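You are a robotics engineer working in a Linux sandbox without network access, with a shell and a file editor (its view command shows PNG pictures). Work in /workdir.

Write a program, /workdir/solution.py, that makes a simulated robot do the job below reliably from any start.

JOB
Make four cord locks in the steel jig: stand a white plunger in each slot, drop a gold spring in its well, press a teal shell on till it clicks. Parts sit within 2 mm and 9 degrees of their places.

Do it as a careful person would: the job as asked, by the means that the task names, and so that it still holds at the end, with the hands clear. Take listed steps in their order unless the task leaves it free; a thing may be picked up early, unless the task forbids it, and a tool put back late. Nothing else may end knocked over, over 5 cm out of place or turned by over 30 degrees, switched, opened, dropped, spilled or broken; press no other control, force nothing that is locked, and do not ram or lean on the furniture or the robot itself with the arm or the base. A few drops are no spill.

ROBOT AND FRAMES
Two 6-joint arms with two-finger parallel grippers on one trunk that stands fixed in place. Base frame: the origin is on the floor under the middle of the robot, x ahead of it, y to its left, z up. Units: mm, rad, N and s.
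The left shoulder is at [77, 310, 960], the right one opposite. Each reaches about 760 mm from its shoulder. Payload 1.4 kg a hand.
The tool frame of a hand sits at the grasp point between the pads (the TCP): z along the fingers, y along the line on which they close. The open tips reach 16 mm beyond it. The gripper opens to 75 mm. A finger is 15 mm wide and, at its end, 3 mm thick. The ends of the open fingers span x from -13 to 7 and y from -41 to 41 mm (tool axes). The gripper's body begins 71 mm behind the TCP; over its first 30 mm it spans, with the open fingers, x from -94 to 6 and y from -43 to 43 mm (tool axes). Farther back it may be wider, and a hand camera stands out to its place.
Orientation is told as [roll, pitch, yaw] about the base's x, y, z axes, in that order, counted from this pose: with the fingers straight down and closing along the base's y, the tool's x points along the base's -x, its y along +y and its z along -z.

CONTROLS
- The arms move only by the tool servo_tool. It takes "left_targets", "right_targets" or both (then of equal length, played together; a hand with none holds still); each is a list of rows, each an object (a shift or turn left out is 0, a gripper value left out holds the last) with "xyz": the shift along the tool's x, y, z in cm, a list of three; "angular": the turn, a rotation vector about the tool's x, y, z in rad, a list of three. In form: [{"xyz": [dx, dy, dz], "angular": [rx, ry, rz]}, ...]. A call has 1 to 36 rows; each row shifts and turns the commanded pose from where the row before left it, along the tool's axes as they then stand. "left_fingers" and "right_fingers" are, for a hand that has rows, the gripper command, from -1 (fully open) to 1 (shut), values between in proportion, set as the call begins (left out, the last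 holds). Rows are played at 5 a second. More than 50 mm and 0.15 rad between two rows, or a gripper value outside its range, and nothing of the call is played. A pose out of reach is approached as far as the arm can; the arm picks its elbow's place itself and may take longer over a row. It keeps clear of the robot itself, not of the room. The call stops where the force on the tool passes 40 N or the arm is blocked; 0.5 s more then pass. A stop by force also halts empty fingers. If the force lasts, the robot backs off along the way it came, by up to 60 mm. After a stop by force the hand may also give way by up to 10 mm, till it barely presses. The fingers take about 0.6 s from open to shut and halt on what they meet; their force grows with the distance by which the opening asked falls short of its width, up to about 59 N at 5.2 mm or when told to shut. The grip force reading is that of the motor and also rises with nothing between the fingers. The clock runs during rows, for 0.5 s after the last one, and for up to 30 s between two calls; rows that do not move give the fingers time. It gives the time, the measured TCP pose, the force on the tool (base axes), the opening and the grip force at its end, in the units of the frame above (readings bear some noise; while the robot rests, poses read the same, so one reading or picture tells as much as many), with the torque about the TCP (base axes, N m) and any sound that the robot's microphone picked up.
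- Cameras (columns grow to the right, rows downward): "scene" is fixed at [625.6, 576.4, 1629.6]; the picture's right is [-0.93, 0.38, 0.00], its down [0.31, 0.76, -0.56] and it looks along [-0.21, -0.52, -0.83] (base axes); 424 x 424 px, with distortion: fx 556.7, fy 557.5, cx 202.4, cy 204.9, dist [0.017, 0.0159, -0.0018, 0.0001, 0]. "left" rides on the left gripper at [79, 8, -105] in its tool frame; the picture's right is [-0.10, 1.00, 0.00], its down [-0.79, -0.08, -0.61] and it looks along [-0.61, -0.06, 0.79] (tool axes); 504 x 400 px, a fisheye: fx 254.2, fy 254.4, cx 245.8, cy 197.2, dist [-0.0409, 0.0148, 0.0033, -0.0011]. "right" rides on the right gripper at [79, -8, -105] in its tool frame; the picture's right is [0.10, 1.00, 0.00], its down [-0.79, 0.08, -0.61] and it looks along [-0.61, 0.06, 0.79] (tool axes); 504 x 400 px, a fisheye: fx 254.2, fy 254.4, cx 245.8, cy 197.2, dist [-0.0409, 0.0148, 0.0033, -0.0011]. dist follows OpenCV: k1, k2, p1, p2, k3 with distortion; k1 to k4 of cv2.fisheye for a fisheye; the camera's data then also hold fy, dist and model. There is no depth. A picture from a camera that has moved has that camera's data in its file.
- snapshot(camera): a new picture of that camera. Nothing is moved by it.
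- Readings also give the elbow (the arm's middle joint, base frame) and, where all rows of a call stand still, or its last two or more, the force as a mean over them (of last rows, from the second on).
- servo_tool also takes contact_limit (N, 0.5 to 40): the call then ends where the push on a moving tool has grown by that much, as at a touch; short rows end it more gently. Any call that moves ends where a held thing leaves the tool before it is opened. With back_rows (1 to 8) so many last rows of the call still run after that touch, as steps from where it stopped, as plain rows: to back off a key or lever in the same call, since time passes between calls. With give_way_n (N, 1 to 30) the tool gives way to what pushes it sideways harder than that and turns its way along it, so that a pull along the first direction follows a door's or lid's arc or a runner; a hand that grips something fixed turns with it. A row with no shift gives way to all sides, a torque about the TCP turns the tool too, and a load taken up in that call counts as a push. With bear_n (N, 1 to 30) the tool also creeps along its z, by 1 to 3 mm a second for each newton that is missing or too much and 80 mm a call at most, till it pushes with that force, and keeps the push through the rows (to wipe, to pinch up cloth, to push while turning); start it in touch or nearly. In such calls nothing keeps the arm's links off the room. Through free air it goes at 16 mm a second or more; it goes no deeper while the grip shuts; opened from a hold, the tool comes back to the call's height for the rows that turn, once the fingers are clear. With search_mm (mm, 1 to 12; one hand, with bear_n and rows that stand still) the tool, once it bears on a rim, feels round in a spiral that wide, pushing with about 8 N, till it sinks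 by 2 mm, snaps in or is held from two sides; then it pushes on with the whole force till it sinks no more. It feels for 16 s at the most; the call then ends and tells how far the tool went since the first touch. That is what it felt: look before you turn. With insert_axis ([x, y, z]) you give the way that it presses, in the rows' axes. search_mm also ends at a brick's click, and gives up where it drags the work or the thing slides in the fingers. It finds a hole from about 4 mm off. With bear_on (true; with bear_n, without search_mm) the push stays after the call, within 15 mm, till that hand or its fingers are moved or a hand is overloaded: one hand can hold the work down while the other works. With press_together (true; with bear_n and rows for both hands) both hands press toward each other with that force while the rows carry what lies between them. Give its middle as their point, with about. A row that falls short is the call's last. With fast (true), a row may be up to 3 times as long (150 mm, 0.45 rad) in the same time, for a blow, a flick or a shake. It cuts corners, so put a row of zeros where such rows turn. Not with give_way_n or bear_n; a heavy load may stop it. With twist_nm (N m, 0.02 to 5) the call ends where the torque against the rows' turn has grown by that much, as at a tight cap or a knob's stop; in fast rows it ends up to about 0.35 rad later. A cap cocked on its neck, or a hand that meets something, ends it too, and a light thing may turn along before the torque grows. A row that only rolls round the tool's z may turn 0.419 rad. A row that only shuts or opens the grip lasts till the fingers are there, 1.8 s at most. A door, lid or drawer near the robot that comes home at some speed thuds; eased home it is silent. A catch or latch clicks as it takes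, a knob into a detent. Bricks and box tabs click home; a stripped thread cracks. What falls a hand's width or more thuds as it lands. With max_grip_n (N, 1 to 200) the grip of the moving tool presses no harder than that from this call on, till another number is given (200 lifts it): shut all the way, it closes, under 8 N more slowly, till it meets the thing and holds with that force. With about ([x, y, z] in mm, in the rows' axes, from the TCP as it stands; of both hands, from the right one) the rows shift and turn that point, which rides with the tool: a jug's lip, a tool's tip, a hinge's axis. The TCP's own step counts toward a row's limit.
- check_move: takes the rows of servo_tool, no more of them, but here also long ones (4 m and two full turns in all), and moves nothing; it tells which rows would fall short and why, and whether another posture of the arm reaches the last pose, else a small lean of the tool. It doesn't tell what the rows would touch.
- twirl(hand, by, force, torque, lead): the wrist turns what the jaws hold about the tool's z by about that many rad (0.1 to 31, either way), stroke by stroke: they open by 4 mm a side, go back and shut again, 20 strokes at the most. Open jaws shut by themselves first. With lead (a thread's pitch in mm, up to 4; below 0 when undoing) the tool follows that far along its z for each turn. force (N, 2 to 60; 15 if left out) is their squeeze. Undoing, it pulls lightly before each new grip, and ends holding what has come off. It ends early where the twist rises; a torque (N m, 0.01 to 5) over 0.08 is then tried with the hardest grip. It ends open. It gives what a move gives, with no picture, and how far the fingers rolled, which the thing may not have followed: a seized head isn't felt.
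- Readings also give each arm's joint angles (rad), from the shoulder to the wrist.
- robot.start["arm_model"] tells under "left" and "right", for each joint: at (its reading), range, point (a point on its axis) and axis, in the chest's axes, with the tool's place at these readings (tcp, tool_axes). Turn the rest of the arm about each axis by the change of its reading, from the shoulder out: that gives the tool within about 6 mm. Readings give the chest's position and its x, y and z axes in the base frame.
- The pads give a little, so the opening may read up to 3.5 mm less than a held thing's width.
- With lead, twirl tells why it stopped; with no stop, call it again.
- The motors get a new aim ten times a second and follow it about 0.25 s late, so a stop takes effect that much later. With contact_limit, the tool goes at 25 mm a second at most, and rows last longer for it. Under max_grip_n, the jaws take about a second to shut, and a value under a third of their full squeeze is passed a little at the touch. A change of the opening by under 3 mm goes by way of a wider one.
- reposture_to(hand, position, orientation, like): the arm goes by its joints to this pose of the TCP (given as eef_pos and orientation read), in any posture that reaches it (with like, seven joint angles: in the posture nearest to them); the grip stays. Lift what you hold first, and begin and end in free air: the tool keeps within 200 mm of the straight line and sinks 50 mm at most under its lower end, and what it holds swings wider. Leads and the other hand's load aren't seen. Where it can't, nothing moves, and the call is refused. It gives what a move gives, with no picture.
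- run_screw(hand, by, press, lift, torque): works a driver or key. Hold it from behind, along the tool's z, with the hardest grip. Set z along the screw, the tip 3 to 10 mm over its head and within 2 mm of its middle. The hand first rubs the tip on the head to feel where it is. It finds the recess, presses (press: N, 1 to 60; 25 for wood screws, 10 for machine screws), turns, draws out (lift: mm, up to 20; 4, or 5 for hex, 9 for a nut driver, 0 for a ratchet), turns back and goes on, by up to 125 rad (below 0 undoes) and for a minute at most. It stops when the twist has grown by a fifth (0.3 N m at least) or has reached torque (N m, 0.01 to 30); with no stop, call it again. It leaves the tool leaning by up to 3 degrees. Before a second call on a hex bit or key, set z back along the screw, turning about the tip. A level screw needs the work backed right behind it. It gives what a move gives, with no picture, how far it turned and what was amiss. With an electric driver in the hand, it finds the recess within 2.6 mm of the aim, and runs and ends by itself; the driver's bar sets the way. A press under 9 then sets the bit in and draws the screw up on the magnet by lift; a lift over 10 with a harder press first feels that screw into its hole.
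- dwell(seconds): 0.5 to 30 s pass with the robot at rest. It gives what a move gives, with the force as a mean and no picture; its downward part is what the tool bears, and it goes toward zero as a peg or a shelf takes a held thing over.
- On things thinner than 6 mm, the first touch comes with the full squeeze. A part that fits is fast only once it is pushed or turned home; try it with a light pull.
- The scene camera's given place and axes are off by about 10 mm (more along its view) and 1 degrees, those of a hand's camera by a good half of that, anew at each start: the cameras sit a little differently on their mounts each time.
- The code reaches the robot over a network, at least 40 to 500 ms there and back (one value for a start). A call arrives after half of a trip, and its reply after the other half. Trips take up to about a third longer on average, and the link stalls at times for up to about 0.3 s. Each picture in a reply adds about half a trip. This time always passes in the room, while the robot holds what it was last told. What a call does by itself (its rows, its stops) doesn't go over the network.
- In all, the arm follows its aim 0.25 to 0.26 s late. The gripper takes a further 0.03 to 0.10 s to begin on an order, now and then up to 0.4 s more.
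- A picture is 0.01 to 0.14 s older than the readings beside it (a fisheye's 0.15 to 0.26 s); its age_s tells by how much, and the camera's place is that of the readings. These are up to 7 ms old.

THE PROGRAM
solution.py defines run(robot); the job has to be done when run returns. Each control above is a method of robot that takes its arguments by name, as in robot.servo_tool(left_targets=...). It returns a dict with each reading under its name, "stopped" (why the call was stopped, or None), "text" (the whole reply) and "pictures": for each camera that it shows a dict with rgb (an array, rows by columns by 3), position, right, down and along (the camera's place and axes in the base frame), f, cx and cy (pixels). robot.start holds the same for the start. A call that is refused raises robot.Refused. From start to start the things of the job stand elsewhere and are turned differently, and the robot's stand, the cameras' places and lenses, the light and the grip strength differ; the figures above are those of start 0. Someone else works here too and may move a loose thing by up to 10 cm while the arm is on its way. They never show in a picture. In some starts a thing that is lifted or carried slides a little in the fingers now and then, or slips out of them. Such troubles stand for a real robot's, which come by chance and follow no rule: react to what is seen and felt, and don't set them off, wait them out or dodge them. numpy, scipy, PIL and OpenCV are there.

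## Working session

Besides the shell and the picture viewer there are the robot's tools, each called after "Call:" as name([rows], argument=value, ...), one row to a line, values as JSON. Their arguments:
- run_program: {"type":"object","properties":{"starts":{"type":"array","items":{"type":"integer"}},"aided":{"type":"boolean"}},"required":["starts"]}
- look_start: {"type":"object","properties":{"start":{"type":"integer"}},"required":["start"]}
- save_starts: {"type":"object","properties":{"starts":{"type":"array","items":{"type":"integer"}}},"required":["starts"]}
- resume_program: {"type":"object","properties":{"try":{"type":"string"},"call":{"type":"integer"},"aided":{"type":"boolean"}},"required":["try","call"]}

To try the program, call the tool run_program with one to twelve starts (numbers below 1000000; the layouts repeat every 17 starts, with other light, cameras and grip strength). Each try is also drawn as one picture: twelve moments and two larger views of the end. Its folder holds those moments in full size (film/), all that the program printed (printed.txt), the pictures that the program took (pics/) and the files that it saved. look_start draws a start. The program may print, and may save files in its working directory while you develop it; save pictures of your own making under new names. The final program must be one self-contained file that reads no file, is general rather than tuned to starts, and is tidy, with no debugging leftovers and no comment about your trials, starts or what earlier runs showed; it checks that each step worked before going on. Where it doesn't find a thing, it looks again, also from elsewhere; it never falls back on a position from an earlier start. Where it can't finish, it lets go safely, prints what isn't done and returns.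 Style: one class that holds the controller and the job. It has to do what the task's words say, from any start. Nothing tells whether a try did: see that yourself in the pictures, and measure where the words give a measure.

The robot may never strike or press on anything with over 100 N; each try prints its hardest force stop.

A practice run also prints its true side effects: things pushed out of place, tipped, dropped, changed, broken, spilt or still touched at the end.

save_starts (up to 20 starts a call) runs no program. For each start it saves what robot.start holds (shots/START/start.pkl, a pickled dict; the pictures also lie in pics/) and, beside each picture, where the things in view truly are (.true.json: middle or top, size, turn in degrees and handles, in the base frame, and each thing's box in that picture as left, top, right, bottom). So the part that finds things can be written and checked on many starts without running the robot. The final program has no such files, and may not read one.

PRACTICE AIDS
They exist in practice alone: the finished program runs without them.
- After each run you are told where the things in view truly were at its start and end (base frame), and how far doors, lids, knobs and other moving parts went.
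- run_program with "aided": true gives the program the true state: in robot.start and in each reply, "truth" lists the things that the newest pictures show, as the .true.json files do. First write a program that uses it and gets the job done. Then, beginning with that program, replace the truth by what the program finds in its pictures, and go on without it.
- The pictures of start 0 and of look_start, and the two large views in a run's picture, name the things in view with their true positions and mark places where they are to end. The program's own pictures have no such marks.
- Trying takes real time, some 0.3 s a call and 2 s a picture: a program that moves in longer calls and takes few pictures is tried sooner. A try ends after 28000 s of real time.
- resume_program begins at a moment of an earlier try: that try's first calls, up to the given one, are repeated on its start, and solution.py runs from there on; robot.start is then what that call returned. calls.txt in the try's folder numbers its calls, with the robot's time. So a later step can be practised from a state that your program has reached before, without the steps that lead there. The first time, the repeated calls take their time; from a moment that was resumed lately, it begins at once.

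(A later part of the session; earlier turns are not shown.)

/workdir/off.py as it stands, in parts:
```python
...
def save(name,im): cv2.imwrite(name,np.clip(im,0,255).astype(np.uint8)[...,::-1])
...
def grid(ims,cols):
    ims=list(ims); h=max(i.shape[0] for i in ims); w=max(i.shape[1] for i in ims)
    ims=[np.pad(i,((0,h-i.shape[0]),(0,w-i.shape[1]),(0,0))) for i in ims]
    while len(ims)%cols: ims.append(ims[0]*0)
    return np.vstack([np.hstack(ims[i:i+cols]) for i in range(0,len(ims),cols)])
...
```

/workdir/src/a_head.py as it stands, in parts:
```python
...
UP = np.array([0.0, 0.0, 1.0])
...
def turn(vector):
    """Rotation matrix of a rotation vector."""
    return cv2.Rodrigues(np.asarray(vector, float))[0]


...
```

```bash
cd /workdir && cat src/c_vision.py src/d_filter.py
```

```text
    # ---------------------------------------------------------------- pictures

    def make_view(self, hand, picture):
        read = self.read_pose(hand)
        view = SimpleNamespace(
            hand=hand, image=np.asarray(picture["rgb"], np.float32), read=read, posture=self.posture(hand, read),
            opening=self.reading[hand + "_opening"], focal=np.array([picture["f"], picture["fy"]]),
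            centre=np.array([picture["cx"], picture["cy"]]), dist=np.array(picture["dist"]), seen={})
        self.mask_gripper(view)
        return view

    @staticmethod
    def project(view, camera, points):
        """Fisheye pixels of points, for a camera pose in the same frame."""
        local = (points - camera[0]) @ camera[1]
        radius = np.hypot(local[..., 0], local[..., 1]) + 1e-9
        angle = np.arctan2(radius, local[..., 2])
        angle = angle * np.polyval(np.r_[view.dist[::-1], 1.0], angle ** 2)
        return local[..., :2] * (angle / radius)[..., None] * view.focal + view.centre

    @staticmethod
    def rays(view, camera, pixels):
        plane = (np.asarray(pixels, float) - view.centre) / view.focal
        radius = np.linalg.norm(plane, axis=-1, keepdims=True) + 1e-9
        angle = radius
        for _ in range(6):
            angle = radius / np.polyval(np.r_[view.dist[::-1], 1.0], angle ** 2)
        return np.concatenate([plane / radius * np.sin(angle), np.cos(angle)], -1) @ camera[1].T

    def fill_hull(self, mask, view, camera, points, value=0, margin=0):
        hull = cv2.convexHull(np.round(self.project(view, camera, np.array(points)) * 8).astype(np.int32))
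        cv2.fillConvexPoly(mask, hull, value, shift=3)
        if margin:
            cv2.polylines(mask, [hull], True, value, 2 * margin + 1, shift=3)

    def mask_gripper(self, view):
        """Mark the pixels that show the room, not the gripper or the lens's rim."""
        view.free = np.zeros(view.image.shape[:2], np.uint8)
        cv2.circle(view.free, tuple(int(c) for c in view.centre), 262, 1, -1)
        view.free[[0, 1, -2, -1]] = view.free[:, [0, 1, -2, -1]] = 0
        camera = self.arms[view.hand].mount
        backs = {TIP: -6.0, -13.0: -22.0, -55.0: -70.0}
        for sign in (-1, 1):
            for levels in ((TIP, -13.0), (-13.0, -55.0)):
                corners = [(x, sign * (view.opening / 2 + y), z) for z in levels for x in (7.0, backs[z])
                           for y in (0.0, finger_thickness(z))]
                self.fill_hull(view.free, view, camera, corners, margin=3)
        wide = max(50.0, view.opening / 2 + 26)
        body = [(x, y, z) for x in (8.0, -90.0) for y in np.linspace(-wide, wide, 7) for z in (-54.0, -150.0)]
        self.fill_hull(view.free, view, camera, body, margin=3)
        if held := self.arms[view.hand].held:
            corners = np.mgrid[-0.5:1, -0.5:1, 0:2].reshape(3, -1).T * PARTS[held.name][:3]
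            self.fill_hull(view.free, view, camera, held.pose[0] + corners @ held.pose[1].T, margin=3)

    @staticmethod
    def is_free(mask, pixels):
        columns, rows = np.moveaxis(np.round(pixels).astype(int), -1, 0)
        return mask[np.clip(rows, 0, mask.shape[0] - 1), np.clip(columns, 0, mask.shape[1] - 1)] > 0

    def find_edges(self, view, camera, edges, reach):
        """For each edge point, the strongest colour step within reach pixels across the edge."""
        points, tangents, normals = edges
        pixels = self.project(view, camera, points)
        along = unit(self.project(view, camera, points + 0.1 * tangents) - pixels)
        across = along[:, ::-1] * [1, -1]
        across *= np.sign(((self.project(view, camera, points + 0.1 * normals) - pixels) * across).sum(1))[:, None]
        offsets = np.arange(-reach - 2, reach + 2.01, 0.25)
        line = pixels[:, None] + offsets[:, None] * across[:, None]
        profile = np.mean([sample(view.image, line + a * along[:, None]) for a in (-1.5, -0.5, 0.5, 1.5)], 0)
        slope = 4 * np.linalg.norm(ndimage.gaussian_filter1d(profile, 2.4, axis=1, order=1, mode="nearest"), axis=2)
        peaks = (slope >= np.roll(slope, 1, 1)) & (slope > np.roll(slope, -1, 1)) & (np.abs(offsets) <= reach)
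        best = np.argmax(peaks * np.sqrt(slope) * np.exp(-0.5 * (offsets / reach) ** 2), 1)
        rows, index = np.arange(len(best)), np.clip(best, 1, len(offsets) - 2)
        before, peak, after = (slope[rows, index + k] for k in (-1, 0, 1))
        offset = offsets[index] + 0.125 * (before - after) / np.minimum(before - 2 * peak + after, -1e-6)
        return pixels + np.where(best > 0, offset, 0)[:, None] * across, across, np.where(best > 0, peak, 0.0)

    def calibrate_fingers(self, views):
        """Place a hand's camera relative to its fingertips, from pictures at different openings."""
        arm = self.arms[views[0].hand]
        levels = np.r_[np.arange(12.0, -11, -2), np.arange(-17.0, -48, -4)]
        models = []
        for view in views:
            points, tangents, normals = [], [], []
            for sign in (-1, 1):
                for z in levels:
                    points.append((7.0, sign * (view.opening / 2 + finger_thickness(z)), z))
                    tangents.append((0.0, sign * (finger_thickness(z + 1) - finger_thickness(z)), 1.0))
                    normals.append((0.0, sign, 0.0))
                points += [(5.5, sign * (view.opening / 2 + 0.9), TIP)] * 3
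                tangents += [(0.0, 1.0, 0.0)] * 3
                normals += [(1.0, 0.0, 1.0)] * 3
            models.append([np.array(part, float) for part in (points, tangents, normals)])

        def mount(change):
            return turn(change[3:]) @ (arm.mount[0] + change[:3]), turn(change[3:]) @ arm.mount[1]

        steps = np.arange(-15.0, 15.1, 1.0)
        shifts = np.stack(np.meshgrid(steps, steps, steps[::2]), -1).reshape(-1, 3) @ arm.mount[1].T
        score = -np.linalg.norm(shifts, axis=1) * 0.002
        for view, (points, tangents, _) in zip(views, models):
            along = self.project(view, arm.mount, points + tangents) - self.project(view, arm.mount, points)
            angle = 2 * np.arctan2(along[:, 0], -along[:, 1])
            field = sample(edge_field(view.image, 1.0), self.project(view, arm.mount, points - shifts[:, None]))
            score = score + (field[..., 0] * np.cos(angle) + field[..., 1] * np.sin(angle)).mean(1) / len(views)
        change, prior = np.r_[shifts[np.argmax(score)], 0, 0, 0], np.diag(1 / np.repeat([8.0, 0.008], 3) ** 2)
        for reach in (4, 3, 2, 2):
            marks = [self.find_edges(view, mount(change), model, reach) for view, model in zip(views, models)]
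            strength = np.concatenate([np.minimum(mark[2] / 15, 1) ** 2 for mark in marks])

            def misses(value):
                return np.concatenate([((self.project(view, mount(value), model[0]) - mark[0]) * mark[1]).sum(1)
                                       for view, model, mark in zip(views, models, marks)])

            for _ in range(3):
                miss = misses(change)
                slopes = np.stack([(misses(change + h) - miss) / h.sum() for h in np.diag([.01] * 3 + [1e-4] * 3)], 1)
                weighted = slopes.T * strength / (1 + (miss / (reach / 4)) ** 2) ** 2 / 0.5 ** 2
                change = change - np.linalg.solve(weighted @ slopes + prior, weighted @ miss + prior @ change)
        if np.mean((np.abs(misses(change)) < 0.8) & (strength > 0.1)) < 0.55:
            return False
        arm.mount = mount(change)
        for view in views:
            self.mask_gripper(view)
        return True

    # ---------------------------------------------------------------- filter

    def drift(self, view):
        """Forget the part of the arm's error that holds only near the last look."""
        arm, index = self.arms[view.hand], ARM_STATE[view.hand][16:]
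        keep = 0.9 * np.exp(-distance(view.read, arm.last_look) / 80)
        self.state[index] *= keep
        self.spread[index] *= keep
        self.spread[:, index] *= keep
        self.spread[index, index] += (1 - keep ** 2) * ARM_SPREAD[16:] ** 2
        arm.last_look = view.read

    def camera_on(self, view, name, state):
        """The camera's pose in a fixture's frame."""
        return relative(self.camera_at(view.hand, view.posture, state), self.fixture_pose(name, state))

    def standing(self, name):
        """Lower and upper corners of the parts that stand in a fixture, in its frame."""
        if name == "jig":
            items = [(kind, slot, SEATED[kind]) for slot in range(4) for kind in list(PARTS)[:self.stages[slot]]]
        else:
            items = [(name, pocket, -PARTS[name][3]) for pocket in self.stock[name]]
        half = {kind: np.array([size[0] / 2 + 1.5, size[1] / 2 + 1.5, 0]) for kind, size in PARTS.items()}
        return [(np.r_[FIXTURES[name][3][index], foot] - half[kind],
                 np.r_[FIXTURES[name][3][index], foot + PARTS[kind][2]] + half[kind]) for kind, index, foot in items]

    def visible_edges(self, view, name, camera):
        """A fixture's edges that the camera can see, with a weight for each point."""
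        length, width, height, seats = FIXTURES[name]
        points, tangents, normals = outline(length, width)
        facing = (unit(camera[0] - points) * normals).sum(1) > 0.15
        parts = [(points, tangents, normals, 1.0),
                 (points[facing] - height * UP, tangents[facing], normals[facing], 0.1)]
        if name == "jig":
            points, tangents, normals = outline(*SLOT, step=2.0)
            parts += [(points + np.r_[seat, 0], tangents, normals, 0.2) for seat in seats]
        edges = [np.concatenate([part[k] for part in parts]) for k in range(3)]
        weight = np.concatenate([np.full(len(part[0]), part[3]) for part in parts])
        sight = camera[0] - edges[0]
        away = np.linalg.norm(sight, axis=1)
        shown = self.is_free(view.free, self.project(view, camera, edges[0])) & (away < SIGHT)
        for corners in self.standing(name):
            enter, leave = np.sort((np.array(corners)[:, None] - edges[0]) / (sight + 1e-9), 0)
            shown &= np.maximum(enter.max(1), 0) > leave.min(1)
        return [part[shown] for part in edges], (weight * np.minimum(1, 200 / away) ** 2)[shown]

    def fit(self, view, name, guess=None, needed=0.55):
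        """Update the filter with a fixture's edges; False, and no change, if they don't match."""
        index = np.r_[ARM_STATE[view.hand], FIXTURE_STATE[name], TABLE_STATE]
        state = self.state.copy()
        if guess is not None:
            state[index[-4:]] = guess
        base = self.camera_on(view, name, state)
        edges, weight = self.visible_edges(view, name, base)
        if len(weight) < 30:
            return False

        def twist(value):
            position, axes = relative(self.camera_on(view, name, value), base)
            return np.r_[position, turn_of(axes)]

        def misses(value):
            camera = base[0] + base[1] @ value[:3], base[1] @ turn(value[3:])
            return ((self.project(view, camera, edges[0]) - marks) * across).sum(1)

        for reach in (7, 5, 3, 2, 2):
            base = self.camera_on(view, name, state)
            edges, weight = self.visible_edges(view, name, base)
            if len(weight) < 30:
                return False
            marks, across, strength = self.find_edges(view, base, edges, reach)
            lift = np.zeros((6, len(state)))
            lift[:, index] = np.stack([twist(state + 1e-4 * h) for h in np.eye(len(state))[index]], 1) / 1e-4
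            expected, spread, value = lift @ (self.state - state), lift @ self.spread @ lift.T, np.zeros(6)
            for scale in (reach / 2, reach / 4, reach / 5):
                miss = misses(value)
                slopes = np.stack([misses(value + h) - miss for h in 1e-4 * np.eye(6)], 1) / 1e-4
                weighted = slopes.T * weight * np.minimum(strength / 8, 1) ** 2 / (1 + (miss / scale) ** 2) ** 2 / 0.6 ** 2
                information = weighted @ slopes
                pull = np.linalg.solve(np.eye(6) + information @ spread, weighted @ (slopes @ (value - expected) - miss))
                value = expected + spread @ pull
            state = self.state + self.spread @ lift.T @ pull
        hits, ends = (np.abs(misses(value)) < 0.9) & (strength > 2.5), edges[2][:, 0] != 0
        match = min((weight * hits)[side].sum() / (weight[side].sum() + 0.3) for side in (ends, ~ends))
        surprise = np.sqrt(pull @ spread @ pull)
        view.seen[name] = match, surprise, misses(value), weight, strength
        if match < needed or surprise > 7:
            return False
        gain = self.spread @ lift.T
        self.spread = self.spread - gain @ np.linalg.solve(np.eye(6) + information @ spread, information) @ gain.T
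        self.state, self.spread = state, (self.spread + self.spread.T) / 2
        return True
```

```bash
cd /workdir && cat src/e_search.py src/f_motion.py dev.py xcommon.py x2.py mk.sh
```

```text
    # ---------------------------------------------------------------- finding the fixtures

    def search(self, view, name, anywhere):
        """Likely values of a fixture's x, y, yaw and the table's height, the best first."""
        length, width, height, seats = FIXTURES[name]
        eye = (camera := self.camera_at(view.hand, view.posture, self.state))[0]
        level, known = self.state[TABLE_STATE] + height, self.state[FIXTURE_STATE[name]]
        middle, span, cell = (eye[:2], SIGHT, 2.0) if anywhere else (known[:2], 150.0, 1.0)
        steps = np.arange(-span, span + 1, cell)
        ground = np.stack(np.broadcast_arrays(middle[0] + steps, middle[1] + steps[:, None], level), -1)
        pixels = self.project(view, camera, ground)
        shown = self.is_free(view.free, pixels) & (np.linalg.norm(ground - eye, axis=-1) < SIGHT)
        flat = sample(view.image, pixels)
        field = edge_field(flat, 0.8) * shown[..., None]
        busy = cv2.blur(np.linalg.norm(field, axis=-1), (int(10 / cell),) * 2)
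        plain = (np.ptp(flat, axis=-1) < 0.4 * flat.max(-1) + 8) & shown
        sides, ends = outline(length, width, step=length / 12), outline(length, width, step=width / 8)
        points, normals = (np.vstack([sides[k][sides[2][:, 0] == 0], ends[k][ends[2][:, 0] != 0]]) for k in (0, 2))
        marks = np.vstack([points[:, :2], seats, 0.5 * np.add(seats[:-1], seats[1:])]) @ [1, 1j]
        facing, count = (normals[:, :2] @ [1, 1j]) ** 2, len(points)

        def scores(trials, blur):
            layers = np.dstack([cv2.GaussianBlur(field, (0, 0), blur / cell) * (1 + blur / 3), busy, shown])
            spin = np.exp(1j * trials[:, 2:3])
            spots = (trials[:, :1] + 1j * trials[:, 1:2] + marks * spin * trials[:, 3:] + span * (1 + 1j)) / cell
            values = sample(layers.astype(np.float32), np.stack([spots.real, spots.imag], -1))
            edge = ((values[:, :count, 0] - 1j * values[:, :count, 1]) * facing * spin ** 2).real
            texture = values[:, count:count + 4, 2].mean(1) - values[:, count + 4:, 2].mean(1)
            return np.minimum(edge, 0.8).sum(1) / (values[:, :count, 3].sum(1) + 0.2 * count) + 0.4 * texture

        random, guesses = np.random.default_rng(0), []
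        if anywhere:
            inside = (cv2.blur(np.float32(plain), (13, 13)) > 0.6) & (cv2.blur(busy, (25, 25)) > 0.1)
            centres = (ground[..., :2] - middle)[::2, ::2][inside[::2, ::2]]
            batches = [np.c_[centres, np.tile([yaw, 1.0], (len(centres), 1))] for yaw in np.arange(0, np.pi, 0.07)]
        else:
            batches = [random.normal([0, 0, known[2], 1], [10, 10, 0.05, 0.025], (4000, 4))]
        if not len(batches[0]):
            return []
        trials, score = np.vstack(batches), np.concatenate([scores(batch, 3.0) for batch in batches])
        for _ in range(4 if anywhere else 1):
            best = trials[np.argmax(score)]
            score[np.linalg.norm(trials[:, :2] - best[:2], axis=1) < 25] = -1
            for blur in (2.5, 1.8, 1.2, 0.8):
                nearby = random.normal(best, blur * np.array([1, 1, 0.012, 0.012]), (600, 4))
                value = scores(nearby, blur)
                best = nearby[np.argsort(value)[-5:]].mean(0)
            centre = eye + (np.r_[middle + best[:2], level] - eye) / best[3]
            guesses.append((value.max(), np.r_[centre[:2], best[2], centre[2] - height]))
        return [guess for value, guess in sorted(guesses, key=lambda item: -item[0]) if value > (0.6 if anywhere else 0.4)]

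    def stocked(self, view, name, index, state):
        """Whether a holder's pocket shows its part; None where the pocket is not in view."""
        length, width, height, depth = PARTS[name]
        seat, camera = np.r_[FIXTURES[name][3][index], 0.0], self.camera_on(view, name, state)
        body = np.mgrid[-0.35:0.36:0.1, -0.3:0.31:0.3, 0.5:1.01:0.25].reshape(3, -1).T * [length, width, height - depth]
        pixels = self.project(view, camera, seat + body)
        if not self.is_free(view.free, pixels).all():
            return None
        plate = sample(view.image, self.project(view, camera, seat + outline(length + 12, width + 16)[0]))
        return np.mean(part_colour(name, sample(view.image, pixels), np.median(plate, 0))) > 0.15

    def discover(self, view, name):
        """Look for a fixture all over a picture."""
        index = FIXTURE_STATE[name]
        for guess in self.search(view, name, anywhere=True):
            before = self.state.copy(), self.spread.copy()
            state = self.state.copy()
            state[np.r_[index, TABLE_STATE]] = guess
            if name != "jig":
                stock = [self.stocked(view, name, pocket, state) for pocket in self.stock[name]]
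                if stock.count(True) < 0.6 * len(stock):
                    continue
            self.spread[index] = self.spread[:, index] = 0
            self.state[index] = guess[:3]
            if name in self.found:
                self.state[index[2]] += np.pi * np.round((before[0][index[2]] - guess[2]) / np.pi)
            self.loosen(name, 40.0, 0.3)
            if self.fit(view, name, np.r_[self.state[index], guess[3]], needed=0.7):
                self.found.add(name)
                return True
            self.state, self.spread = before
        return False

    def track(self, view, name):
        """Measure a known fixture where it is expected, or close by."""
        if self.fit(view, name, needed=0.8):
            return True
        if len(self.visible_edges(view, name, self.camera_on(view, name, self.state))[1]) < 40:
            return False
        return any(self.fit(view, name, guess) for guess in self.search(view, name, anywhere=False)) or self.fit(view, name)

    def look(self, hand, names=FIXTURES, picture=None):
        """Take a picture with a hand's camera and measure these fixtures in it."""
        view = self.make_view(hand, picture or self.robot.snapshot(camera=hand)["pictures"][hand])
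        self.drift(view)
        view.matched = {name for name in names if name in self.found and self.track(view, name)}
        view.matched |= {name for name in names if name not in self.found and self.discover(view, name)}
        return view

    # ---------------------------------------------------------------- motion

    def play(self, hand, poses, opening=None, rest=1, **options):
        """Lead a hand through read poses, then let it rest; the reason of a stop, or None."""
        arm, rows = self.arms[hand], []
        for before, after in zip([arm.command] + poses, poses):
            shift, axes = relative(after, before)
            rows.append({"xyz": (shift / 10).tolist(), "angular": turn_of(axes).tolist()})
        options[hand + "_targets"] = rows + [{"xyz": [0.0, 0.0, 0.0]}] * rest
        if opening is not None:
            options[hand + "_fingers"] = float(np.clip(1 - 2 * opening / MAX_OPENING, -1, 1))
        self.reading = self.robot.servo_tool(**options)
        arm.command = poses[-1] if poses else arm.command
        if self.reading["stopped"] or distance(arm.command, self.read_pose(hand)) > 25:
            arm.command = self.read_pose(hand)
        return self.reading["stopped"]

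    def route(self, hand, goal, step=40.0):
        """Read poses from the last command to a goal: straight if near, else by the joints."""
        arm, start = self.arms[hand], self.arms[hand].command
        first, last = self.solve(hand, start)[0], self.solve(hand, goal)[0]
        swing, shift = turn_of(start[1].T @ goal[1]), goal[0] - start[0]
        count = int(max(np.linalg.norm(shift) / step, np.linalg.norm(swing) / 0.12)) + 1
        if np.abs(last - first).max() < 0.3 or np.linalg.norm(shift[:2]) < 30 and np.linalg.norm(swing) < 0.3:
            return [(start[0] + shift * part, start[1] @ turn(swing * part)) for part in np.arange(1, count + 1) / count]
        parts = np.linspace(0, 1, 200)
        poses = [self.chain(arm, first + (last - first) * part)[0] for part in parts[:-1]] + [goal]
        for part, pose in zip(parts, poses):
            pose[0][2] = start[0][2] + part * shift[2]
        effort = np.cumsum([max(np.linalg.norm(a[0] - b[0]) / step, np.linalg.norm(turn_of(a[1].T @ b[1])) / 0.12)
                            for a, b in zip(poses, poses[1:])])
        marks = np.linspace(0, effort[-1], int(effort[-1]) + 2)[1:]
        return [poses[1 + min(np.searchsorted(effort, mark), len(effort) - 1)] for mark in marks]

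    def go(self, hand, true, step=40.0, **options):
        """Move to a true pose."""
        goal = self.read_for(hand, true)
        if self.solve(hand, goal)[1] < 0:
            raise GiveUp(f"a pose is out of the {hand} arm's reach")
        poses = self.route(hand, goal, step)
        while len(poses) > 32:
            if stopped := self.play(hand, poses[:24], rest=0):
                return stopped
            poses = poses[24:]
        return self.play(hand, poses, **options)

    def settle(self, hand, true, tolerance=0.3, tries=8):
        """Nudge the command until the readings say that the tool has a true pose."""
        arm, goal = self.arms[hand], self.read_for(hand, true)
        for _ in range(tries):
            position, axes = self.read_pose(hand)
            shift, swing = goal[0] - position, turn_of(goal[1] @ axes.T)
            if np.linalg.norm(shift * [1, 1, 0.4]) < tolerance and np.linalg.norm(swing) < 0.02:
                return True
            self.play(hand, [(arm.command[0] + 0.8 * shift, goal[1])], rest=0)
        return False


import pickle, time, traceback
np.set_printoptions(suppress=True, linewidth=200, precision=2)
class Rec:
    def __init__(s, robot):
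        s.r = robot; s.start = robot.start; s.Refused = robot.Refused; s.log = [('start', {}, robot.start)]; s.truth = robot.start.get('truth'); s.verbose = True
    def __getattr__(s, name):
        def f(**k):
            r = getattr(s.r, name)(**k); s.log.append((name, k, r))
            if r.get('truth'): s.truth = r['truth']
            if name == 'servo_tool' and s.verbose:
                h = 'left' if 'left_targets' in k else 'right'
                snd = [l for l in r['text'].split('\n') if 'sound' in l.lower() or 'microph' in l.lower() or 'heard' in l.lower()]
                print('   ', len(s.log) - 1, h[0], 't', r['time_s'], r[h + '_eef_pos'], 'F', r[h + '_contact_force'], 'op', r[h + '_opening'], r[h + '_grip_force'], r['stopped'] or '', snd or '')
            return r
        return f
    def near(s, name, p, d=40):
        return [(t['centre'], t['yaw'], t['tilt'], t['foot_top_z']) for t in s.truth or [] if name in t['name'] and 'holder' not in t['name'] and np.linalg.norm(np.array(t['centre'])[:2] - p[:2]) < d]
class Dev(CordLockJob):
    def look(s, hand, *a, **k):
        v = CordLockJob.look(s, hand, *a, **k); v.n = len(s.robot.log) - 1
        x = s.state[ARM_STATE[hand]]
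        print('  look', v.n, hand[0], {n: (round(float(m[0]), 2), round(float(m[1]), 1)) for n, m in v.seen.items()}, sorted(v.matched), x[16:19], 'tcp', s.true_pose(hand)[0])
        s.notes.append(('look', v.n, hand, s.state.copy(), s.arms[hand].mount, s.arms[hand].command))
        return v
def run(robot):
    r = Rec(robot); J = Dev(r); J.notes = []
    try: go(J, r)
    except Exception: traceback.print_exc(); print(traceback.format_exc())
    finally:
        pickle.dump(r.log, open('log.pkl', 'wb')); pickle.dump(J.notes, open('notes.pkl', 'wb'))
        d = dict(J.__dict__); d.pop('robot'); pickle.dump(d, open('job.pkl', 'wb'))
GRIP=np.array([1.0,0,13.0])
def gp(point,heading,tilt):
    R=tool_axes(heading,tilt); return np.array(point,float)-R@GRIP,R
def up(p,d): return p[0]+d*UP,p[1]
def begin(J,r):
    for h in HANDS:
        print(J.calibrate_fingers([J.make_view(h,r.start['pictures'][h])])); J.look(h,picture=r.start['pictures'][h])
    print(J.found)
def park(J,h):
    g=(np.array([260,460*SIDE[h],980.]),tool_axes(0))
    if distance(g,J.true_pose(h))>60: J.go(h,g,rest=0)
def yaw(J,n): return J.state[FIXTURE_STATE[n]][2]
def margin(J,h,p): return J.solve(h,J.read_for(h,p))[1]
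def above(J,h,p,z=868):
    q=np.r_[p[0][:2],z]; b=unit((J.arms[h].upright[0]-q)*[1,1,0])
    for i in range(30):
        if margin(J,h,(q,p[1]))>0.02: break
        q=q+3*b
    return q,p[1]
def plan(J,name,i,slot):
    best=None
    for h in HANDS:
        for t in (0.17,0.3,0.42,0.55):
            def bh(pt,ys):
                return max((min(0.15,margin(J,h,gp(pt+30*UP,y,t)))-0.01*abs(J.solve(h,gp(pt,y,t))[0][5]),y) for y in ys)
            ya,yb=yaw(J,name),yaw(J,'jig')
            a=bh(J.seat(name,i,10),[ya,ya+np.pi] if name!='spring' else ya+np.array([.25,.5,.75,1.25,1.5,1.75])*np.pi)
            b=bh(J.seat('jig',slot,20),[yb,yb+np.pi] if name!='spring' else yb+np.arange(4)*np.pi/2)
            sc=min(a[0],b[0])-0.2*t
            if best is None or sc>best[0]: best=(sc,h,t,a[1],b[1])
    print('PLAN',name,i,slot,best); return best[1:]
def servo(J,h,name,target,n=3,tol=0.35):
    for i in range(n):
        v=J.look(h,[name]); e=target()[0]-J.true_pose(h)[0]; print('  servo err',e)
        if np.linalg.norm(e*[1,1,.4])<tol+0.15: break
        J.settle(h,target(),tol)
    return v
def down(J,h,d,step=5,**k):
    p,R=J.arms[h].command; n=int(abs(d)/step)+1
    return J.play(h,[(p-UP*d*i/n,R) for i in range(1,n+1)],**k)
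def rise(J,h):
    down(J,h,-35,step=18,rest=0); J.go(h,above(J,h,J.true_pose(h)),rest=0)
def pick(J,r,name,i,h,t,hd,under):
    L,W,H,D=PARTS[name]; top=H-D
    T=lambda z: gp(J.seat(name,i,z),hd,t)
    J.go(h,above(J,h,T(0)),opening=W+11); J.look(h)
    J.go(h,T(top+12)); servo(J,h,name,lambda:T(top+8),1,0.7)
    down(J,h,8+under); servo(J,h,name,lambda:T(top-under),1,0.5)
    J.play(h,[],opening=0,rest=4); J.look(h,[name])
    hold=relative((J.seat(name,i,-D),J.fixture_pose(name)[1]),J.true_pose(h)); print('HOLD',name,hold[0],np.degrees(turn_of(hold[1])),r.near(name,J.seat(name,i),15)); J.notes.append(('hold',len(r.log)-1,name,hold))
    down(J,h,-15); J.look(h,[name]); print(r.near(name,J.seat(name,i),15)); rise(J,h); J.stock[name].remove(i)
    return hold
def go(J,r):
    begin(J,r)
    for name,under,z0 in (('plunger',5,0),('spring',2.5,13.4),('shell',6,18)):
      for slot in (1,2):
        h,t,ha,hb=plan(J,name,slot,slot); park(J,[o for o in HANDS if o!=h][0])
        hold=pick(J,r,name,slot,h,t,ha,under)
        def S(z):
            R=tool_axes(hb,t); return J.seat('jig',slot,z0+z)-R@hold[0],R
        def rep(tag=''):
            J.look(h,['jig']); print(tag,'foot',J.true_pose(h)[0]-S(0)[0],'cmd-read',J.arms[h].command[0]-J.read_pose(h)[0],r.near('',J.seat('jig',slot),12))
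        J.go(h,above(J,h,S(0))); J.go(h,S(18)); J.look(h)
        J.go(h,S(3)); servo(J,h,'jig',lambda:S(2.5),2,0.5 if name!='spring' else 0.3); rep('HOVER')
        if name=='plunger':
            down(J,h,12,step=3); rep(); J.stages[slot]=1; down(J,h,-3)
        elif name=='spring':
            for d in (3,2,2,2): down(J,h,d); rep()
        else:
            for d in (6,5,4,4,4,4,4): down(J,h,d); rep(); print(r.log[-2][2]['text'][-300:]) if d==6 else 0
            down(J,h,-6)
        J.play(h,[],opening=PARTS[name][1]+8,rest=3); down(J,h,-20); rep('DONE'); rise(J,h)
cd /workdir; sh build.sh; cat job.py dev.py xcommon.py $1 > solution.py; python3 -c "import ast;ast.parse(open('solution.py').read())"
```

```bash
cd /workdir && cat off.py v3.py ev.py reach.py; python3 -c "
import json
print(json.dumps(json.load(open('shots/0/pics/000_scene.true.json' if __import__('os').path.exists('shots/0/pics/000_scene.true.json') else __import__('glob').glob('shots/0/**/*.true.json',recursive=True)[0])))[:2500])"; ls shots/0 shots/0/pics runs
```

```text
import pickle, json, numpy as np, cv2, time
from types import SimpleNamespace
import job
from job import *
np.set_printoptions(suppress=True,linewidth=200,precision=2)
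def save(name,im): cv2.imwrite(name,np.clip(im,0,255).astype(np.uint8)[...,::-1])
def mk(st): return CordLockJob(SimpleNamespace(start=st))
def logviews(path):
    L=pickle.load(open(path,'rb')); J=mk(L[0][2]); out={}
    for i,(n,k,r) in enumerate(L):
        if 'left_eef_pos' in r: J.reading=r
        if n=='snapshot' and k['camera']!='scene': out[i]=J.make_view(k['camera'],r['pictures'][k['camera']])
    return J,out,L
def grid(ims,cols):
    ims=list(ims); h=max(i.shape[0] for i in ims); w=max(i.shape[1] for i in ims)
    ims=[np.pad(i,((0,h-i.shape[0]),(0,w-i.shape[1]),(0,0))) for i in ims]
    while len(ims)%cols: ims.append(ims[0]*0)
    return np.vstack([np.hstack(ims[i:i+cols]) for i in range(0,len(ims),cols)])
class Run:
    def __init__(s,name):
        import glob
        s.dir=glob.glob(f'runs/{name}*')[0]; s.L=pickle.load(open(s.dir+'/log.pkl','rb')); s.N={}
        for n in pickle.load(open(s.dir+'/notes.pkl','rb')):
            if n[0]=='look': s.N[n[1]]=n
        s.J=mk(s.L[0][2])
    def view(s,i):
        J=s.J; n=s.N[i]; J.reading=next(r for _,_,r in s.L[i::-1] if 'left_eef_pos' in r); J.state=n[3].copy(); J.arms[n[2]].mount=n[4]
        v=J.make_view(n[2],s.L[i][2]['pictures'][n[2]]); v.cam=J.camera_at(v.hand,v.posture,J.state); v.truth=s.L[i][2].get('truth'); v.tool=J.true_pose(v.hand); v.n=i; return v
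def crop(v,box=(190,90,320,220),k=5,gamma=0.8):
    im=cv2.resize(v.image[box[1]:box[3],box[0]:box[2]],None,fx=k,fy=k,interpolation=cv2.INTER_CUBIC); im=np.ascontiguousarray(255*(np.clip(im,0,255)/255)**gamma)
    cv2.putText(im,str(getattr(v,'n','')),(3,15),0,0.5,(255,255,0))
    def draw(P,col=(255,0,0),cam=None,r=1):
        for u in (CordLockJob.project(v,cam or v.cam,np.array(P,float).reshape(-1,3))+0.5-box[:2])*k-0.5: cv2.circle(im,(int(round(u[0])),int(round(u[1]))),r,col,-1)
    return im,draw
def boxpts(L,W,H,step=1.5):
    o=outline(L+4,W+4,step)[0]*[L/(L+4),W/(W+4),1]; c=np.array([(a*L/2,b*W/2,z) for a in (-1,1) for b in (-1,1) for z in np.arange(0,H,step)])
    return np.vstack([o,o+H*UP,c])
def overlay(R,i,box=(100,0,400,260),k=2,hold=None):
    J=R.J; v=R.view(i); im,d=crop(v,box,k)
    for s in range(4): d(J.seat('jig',s)+outline(*SLOT,3)[0]@J.fixture_pose('jig')[1].T)
    for n in FIXTURES:
        p,A=J.fixture_pose(n); d(p+outline(*FIXTURES[n][:2])[0]@A.T)
        if n!='jig': d([J.seat(n,s,PARTS[n][2]-PARTS[n][3]) for s in range(4)],(255,0,255))
    d([v.tool[0]+v.tool[1]@[7,s*v.opening/2,z] for s in (-1,1) for z in range(-10,17,4)],(0,255,255))
    return im
from off import *
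import sys
R=Run(sys.argv[1]); I=list(map(int,sys.argv[2].split(','))) if ',' in sys.argv[2] else [i for i in R.N if int(sys.argv[2].split('-')[0])<=i<=int(sys.argv[2].split('-')[1])][:6]
kw={}
if len(sys.argv)>3: kw=dict(box=tuple(map(int,sys.argv[3].split(','))),k=float(sys.argv[4]))
save('pics/m.png',grid([overlay(R,i,**kw) for i in I],3))
from off import *
import sys,glob,re
def replay(run,setup=None,verbose=False):
    d=glob.glob(f'runs/{run}*')[0]; L=pickle.load(open(d+'/log.pkl','rb')); st=L[0][2]; J=mk(st); notes=pickle.load(open(d+'/notes.pkl','rb'))
    if setup: setup(J)
    H={n[1]:n[2] for n in notes if n[0]=='hold'}; out=[]
    for h in HANDS: J.calibrate_fingers([J.make_view(h,st['pictures'][h])]); J.look(h,picture=st['pictures'][h])
    NM={'plunger':'white plunger','spring':'gold spring','shell':'teal shell'}
    for i,(n,k,r) in enumerate(L):
        if 'left_eef_pos' in r: J.reading=r
        for h in HANDS:
            a=J.arms[h]
            if a.held and k.get(h+'_fingers',1)<0.99:
                p=compose(J.true_pose(h),a.held.pose)[0]; s=np.argmin([np.linalg.norm(J.seat('jig',s)-p) for s in range(4)]); J.stages[s]+=1; a.held=None
        if n=='snapshot':
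            h=k['camera']; a=J.arms[h]; v=J.look(h,picture=r['pictures'][h]); tool=J.true_pose(h); msg=''
            if i in H:
                nm=H[i]; s=np.argmin([np.linalg.norm(J.seat(nm,s)-tool[0]) for s in range(4)]); J.stock[nm].remove(s)
                a.held=SimpleNamespace(name=nm,pose=relative((J.seat(nm,s,-PARTS[nm][3]),J.fixture_pose(nm)[1]),tool),first=True)
            if a.held and r.get('truth'):
                nm=a.held.name; c=compose(compose(tool,a.held.pose),(np.array([0,0,PARTS[nm][2]/2]),np.eye(3)))
                fx='jig' if np.linalg.norm(c[0]-J.fixture_pose('jig')[0])<np.linalg.norm(c[0]-J.fixture_pose(nm)[0]) else nm
                F=[t for t in st['truth']+r['truth'] if t['name']==('steel jig' if fx=='jig' else nm+' holder')]
                T=[t for t in r['truth'] if t['name']==NM[nm]]
                if F and T and fx in v.matched:
                    F=F[-1]; fp=J.fixture_pose(fx); y=np.radians(F['yaw']); y+=np.pi*np.round((J.state[FIXTURE_STATE[fx]][2]-y)/np.pi)
                    est=compose((np.r_[F['centre'][:2],740+FIXTURES[fx][2]],turn(y*UP)),relative(c,fp))[0]
                    t=min(T,key=lambda t:np.linalg.norm(est-t['centre'])); e=est-t['centre']
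                    hd=unit((tool[1]@[-1,0,0])*[1,1,0]); e=np.array([e@hd,e@np.cross(UP,hd),e[2]])
                    if np.linalg.norm(e)<15: out.append((run,i,nm,fx,e,J.reading[h+'_contact_force'][2],a.held.first,est[2])); msg=f'{nm} {fx} err {e}'
                a.held.first=False
            if verbose: print(i,h[0],{n:(round(float(m[0]),2),round(float(m[1]),1)) for n,m in v.seen.items()},set(v.seen)-v.matched or '',J.state[ARM_STATE[h]][16:19],msg)
    return J,out
if __name__=='__main__':
    J,out=replay(sys.argv[1],verbose=True); print(J.state[-1])
    for h in HANDS: x=J.state[ARM_STATE[h]]; print(x[:3],np.degrees(x[3:16]))
from off import *
NM={'jig':'steel jig','plunger':'plunger holder','spring':'spring holder','shell':'shell holder'}
GRIP=np.array([1.0,0,13.0])
def layout(s):
    st=pickle.load(open(f'shots/{s}/start.pkl','rb')); J=mk(st); T={}
    for c in ('scene','left','right'):
        for t in json.load(open(f'shots/{s}/pics/000_{c}.true.json'))['things']: T[t['name']]=t
    for t in st.get('truth') or []: T.setdefault(t['name'],t)
    for n in NM:
        if NM[n] not in T: print('missing',s,n); T[NM[n]]={'centre':[300,150,749],'yaw':-90}
    for n in NM: J.state[FIXTURE_STATE[n]]=[*T[NM[n]]['centre'][:2],np.radians(T[NM[n]]['yaw'])]
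    return J,T
def mint(J,h,p,ys):
    for t in range(0,46,3):
        for y in ys:
            R=tool_axes(y,np.radians(t))
            if all(J.solve(h,(p+z*UP-R@GRIP,R))[1]>0.0 for z in (0,25)): return t
    return 99
if __name__=='__main__':
  for s in range(10,17):
    J,T=layout(s); print('layout',s)
    for h in HANDS:
        o=''
        for n,z in (('jig',18),('plunger',8),('shell',11)):
            y=J.state[FIXTURE_STATE[n]][2]
            for g,d in (('T',0),('L',np.pi/2)): o+=f' {n[:3]}{g}:'+','.join('%2d'%mint(J,h,J.seat(n,i,z),[y+d,y+d+np.pi]) for i in range(4))
        for n in ('jig','spring'): o+=f' {n[:3]}*:'+','.join('%2d'%mint(J,h,J.seat(n,i,15),np.arange(0,6.28,0.26)) for i in range(4))
        print(' ',h[0],o.replace('99','--'))
{"time_s": 0.0, "things": [{"name": "steel jig", "centre": [590.0, -129.0, 750.0], "size": [188.0, 44.0, 21.0], "yaw": -93.0, "tilt": 0, "foot_top_z": [740.0, 761.0], "box": [53, 151, 98, 234]}, {"name": "white plunger", "centre": [456.0, 313.0, 762.0], "size": [26.0, 6.0, 19.0], "yaw": -59.0, "tilt": 0, "foot_top_z": [752.0, 771.0], "box": [223, 354, 237, 367]}, {"name": "white plunger", "centre": [487.0, 261.0, 762.0], "size": [26.0, 6.0, 19.0], "yaw": -59.0, "tilt": 0, "foot_top_z": [752.0, 771.0], "box": [193, 334, 207, 347]}, {"name": "white plunger", "centre": [497.0, 337.0, 762.0], "size": [26.0, 6.0, 19.0], "yaw": -59.0, "tilt": 0, "foot_top_z": [752.0, 771.0], "box": [206, 378, 221, 392]}, {"name": "white plunger", "centre": [528.0, 286.0, 762.0], "size": [26.0, 6.0, 19.0], "yaw": -59.0, "tilt": 0, "foot_top_z": [752.0, 771.0], "box": [175, 356, 190, 370]}, {"name": "teal shell", "centre": [479.0, -84.0, 763.0], "size": [35.0, 11.0, 24.0], "yaw": -91.0, "tilt": 0, "foot_top_z": [751.0, 775.0], "box": [130, 178, 140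, 194]}, {"name": "teal shell", "centre": [478.0, -144.0, 763.0], "size": [35.0, 11.0, 24.0], "yaw": -91.0, "tilt": 0, "foot_top_z": [751.0, 775.0], "box": [120, 157, 130, 173]}, {"name": "teal shell", "centre": [527.0, -84.0, 763.0], "size": [35.0, 11.0, 24.0], "yaw": -91.0, "tilt": 0, "foot_top_z": [751.0, 775.0], "box": [107, 185, 116, 201]}, {"name": "teal shell", "centre": [526.0, -144.0, 763.0], "size": [35.0, 11.0, 24.0], "yaw": -91.0, "tilt": 0, "foot_top_z": [751.0, 775.0], "box": [97, 163, 108, 179]}, {"name": "finished teal lock", "centre": [395.0, -70.0, 746.0], "size": [35.0, 30.0, 11.0], "yaw": -78.0, "tilt": 0, "foot_top_z": [740.0, 751.0], "box": [168, 175, 185, 191]}, {"name": "shell holder", "centre": [503.0, -114.0, 749.0], "size": [110.0, 84.0, 18.0], "yaw": -91.0, "tilt": 0, "foot_top_z": [740.0, 758.0], "box": [92, 155, 148, 213]}, {"name": "narrow yellow prong", "centre": [368.0, 663.0, 745.0], "size": [23.0, 10.0, 41.0], "yaw": -94.0, "tilt": 90, "foot_top_z": [740.0, 750.0]}, {"name": "plunger holder", "centre": [492.0, 299.0, 749.0], "size": [110.0, 84.0, 18.0], "yaw": -59.0, "tilt": 0, "foot_top_z": [740.0, 758.0], "box": [164, 325, 248, 407]}, {"name": "spring holder", "centre": [560.0, 126.0, 749.0], "size": [140.0, 30.0, 18.0], "yaw": -94.0, "tilt": 0, "foot_top_z": [740.0, 758.0], "box": [114, 255, 152, 331]}]}
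runs:
002_start1
003_start1
004_start1
005_start1
006_start3
006_start8
007_start3
007_start8
008_start1
008_start3

shots/0:
pics
start.pkl

shots/0/pics:
000_left.json
000_left.png
000_left.true.json
000_right.json
000_right.png
000_right.true.json
000_scene.json
000_scene.png
000_scene.true.json
```

View /workdir/start0/pics/000_scene.png

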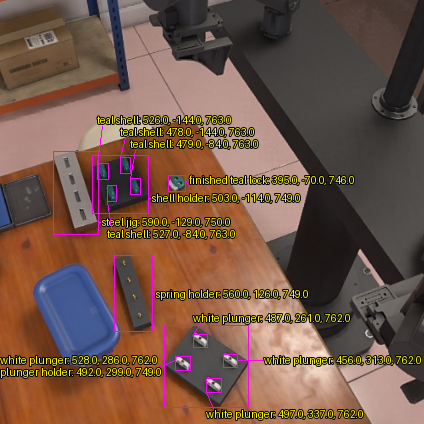

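```bash
cd /workdir && cat > lay2.py <<'E'
from off import *
import glob
ims=[]
for s in range(17):
    T={}
    for c in ('scene','left','right'):
        for t in json.load(open(f'shots/{s}/pics/000_{c}.true.json'))['things']: T[t['name']+str(t.get('centre'))]=t
    im=np.full((330,520,3),255,np.uint8)
    f=lambda p:(int(260-p[1]*0.4),int(330-(p[0]-50)*0.4))
    o=''
    for t in T.values():
        if 'size' not in t or 'centre' not in t: o+=' ?'+str(t); continue
        n=t['name']; L,W,H=t['size']
        if t.get('tilt',0)>45: L,W=max(t['size']),sorted(t['size'])[1]
        y=np.radians(t['yaw']); R=turn(y*UP)
        P=np.array([f(np.array(t['centre'])+R@[a*L/2,b*W/2,0]) for a,b in((1,1),(1,-1),(-1,-1),(-1,1))])
        col={'steel jig':(255,0,0),'plunger holder':(0,0,0),'spring holder':(200,150,0),'shell holder':(0,160,160)}.get(n,(150,150,255))
        cv2.polylines(im,[P],True,col,2 if col!=(150,150,255) else 1)
        if n in('steel jig','plunger holder','spring holder','shell holder'): o+=f" {n.split()[0][:3]}({t['centre'][0]:.0f},{t['centre'][1]:.0f},{t['yaw']:.0f})"
        elif n not in('white plunger','teal shell','gold spring'): cv2.putText(im,str(int(t['foot_top_z'][1]-740)),f(t['centre']),0,0.35,(0,0,200))
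    for sy in (310,-310):
        cv2.circle(im,f((77,sy)),4,(0,0,0),-1); cv2.circle(im,f((77,sy)),int(0.4*500),(200,200,200),1)
    cv2.putText(im,str(s),(5,20),0,0.7,(0,0,0),2); cv2.rectangle(im,(0,0),(519,329),(0,0,0)); ims.append(im); print(s,o)
save('pics/m.png',grid(ims,4))
E
python3 lay2.py
```

```text
0  ste(590,-129,-93) she(503,-114,-91) plu(492,299,-59) spr(560,126,-94)
1  ste(415,40,-90) plu(304,218,-84) spr(361,9,-89) she(470,-150,-93)
2  ste(415,-10,-90) plu(379,161,-85) spr(328,15,-64) she(437,-229,-73)
3  ste(365,40,-90) spr(306,-68,-92) plu(295,251,-110) she(388,-135,-97)
4  ste(248,255,-88) plu(370,258,-89) she(395,-64,-79) spr(325,114,-92) ?{'name': 'clear bag of shells', 'centre': [597.0, 408.0, 752.0], 'corners': [[478.0, 438.0, 755.0], [602.0, 285.0, 755.0], [716.0, 378.0, 755.0], [592.0, 531.0, 755.0]], 'top_z': 764.0, 'box': [375, 234, 437, 286]}
5  ste(494,48,-81) plu(380,214,-88) spr(411,71,-105) she(535,-156,-56)
6  ste(570,-79,-176) spr(385,-7,-113) plu(472,196,-77) she(576,-218,-94)
7  ste(365,40,-90) she(358,-184,-77) plu(331,224,-62) spr(274,59,-92)
8  ste(465,-60,-90) spr(340,-28,-121) she(497,-248,-93) plu(418,131,-84)
9  ste(365,40,-90) spr(282,50,-76) she(352,-175,-107) plu(261,199,-95)
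10  ste(365,-10,-90) she(332,-233,-90) spr(274,-7,-91)
11  ste(515,-60,-90) spr(426,-114,-108) she(570,-264,-111) plu(485,117,-72)
12  ste(415,90,-90) spr(342,117,-79) plu(335,283,-106) she(477,-123,-79)
13  ste(249,287,-101) plu(376,198,-96) spr(252,54,-69) she(354,-116,-64) ?{'name': 'clear bag of shells', 'centre': [597.0, 408.0, 752.0], 'corners': [[478.0, 438.0, 755.0], [602.0, 285.0, 755.0], [716.0, 378.0, 755.0], [591.0, 531.0, 755.0]], 'top_z': 764.0, 'box': [379, 223, 443, 278]}
14  ste(616,-130,-1) she(576,-277,-113) spr(474,-111,-100) plu(507,91,-76)
15  ste(316,336,97) spr(347,135,-94) plu(442,315,-112) she(495,29,-59)
16  ste(515,-10,-90) she(518,-223,-66) spr(395,9,-69) plu(403,178,-113)
```

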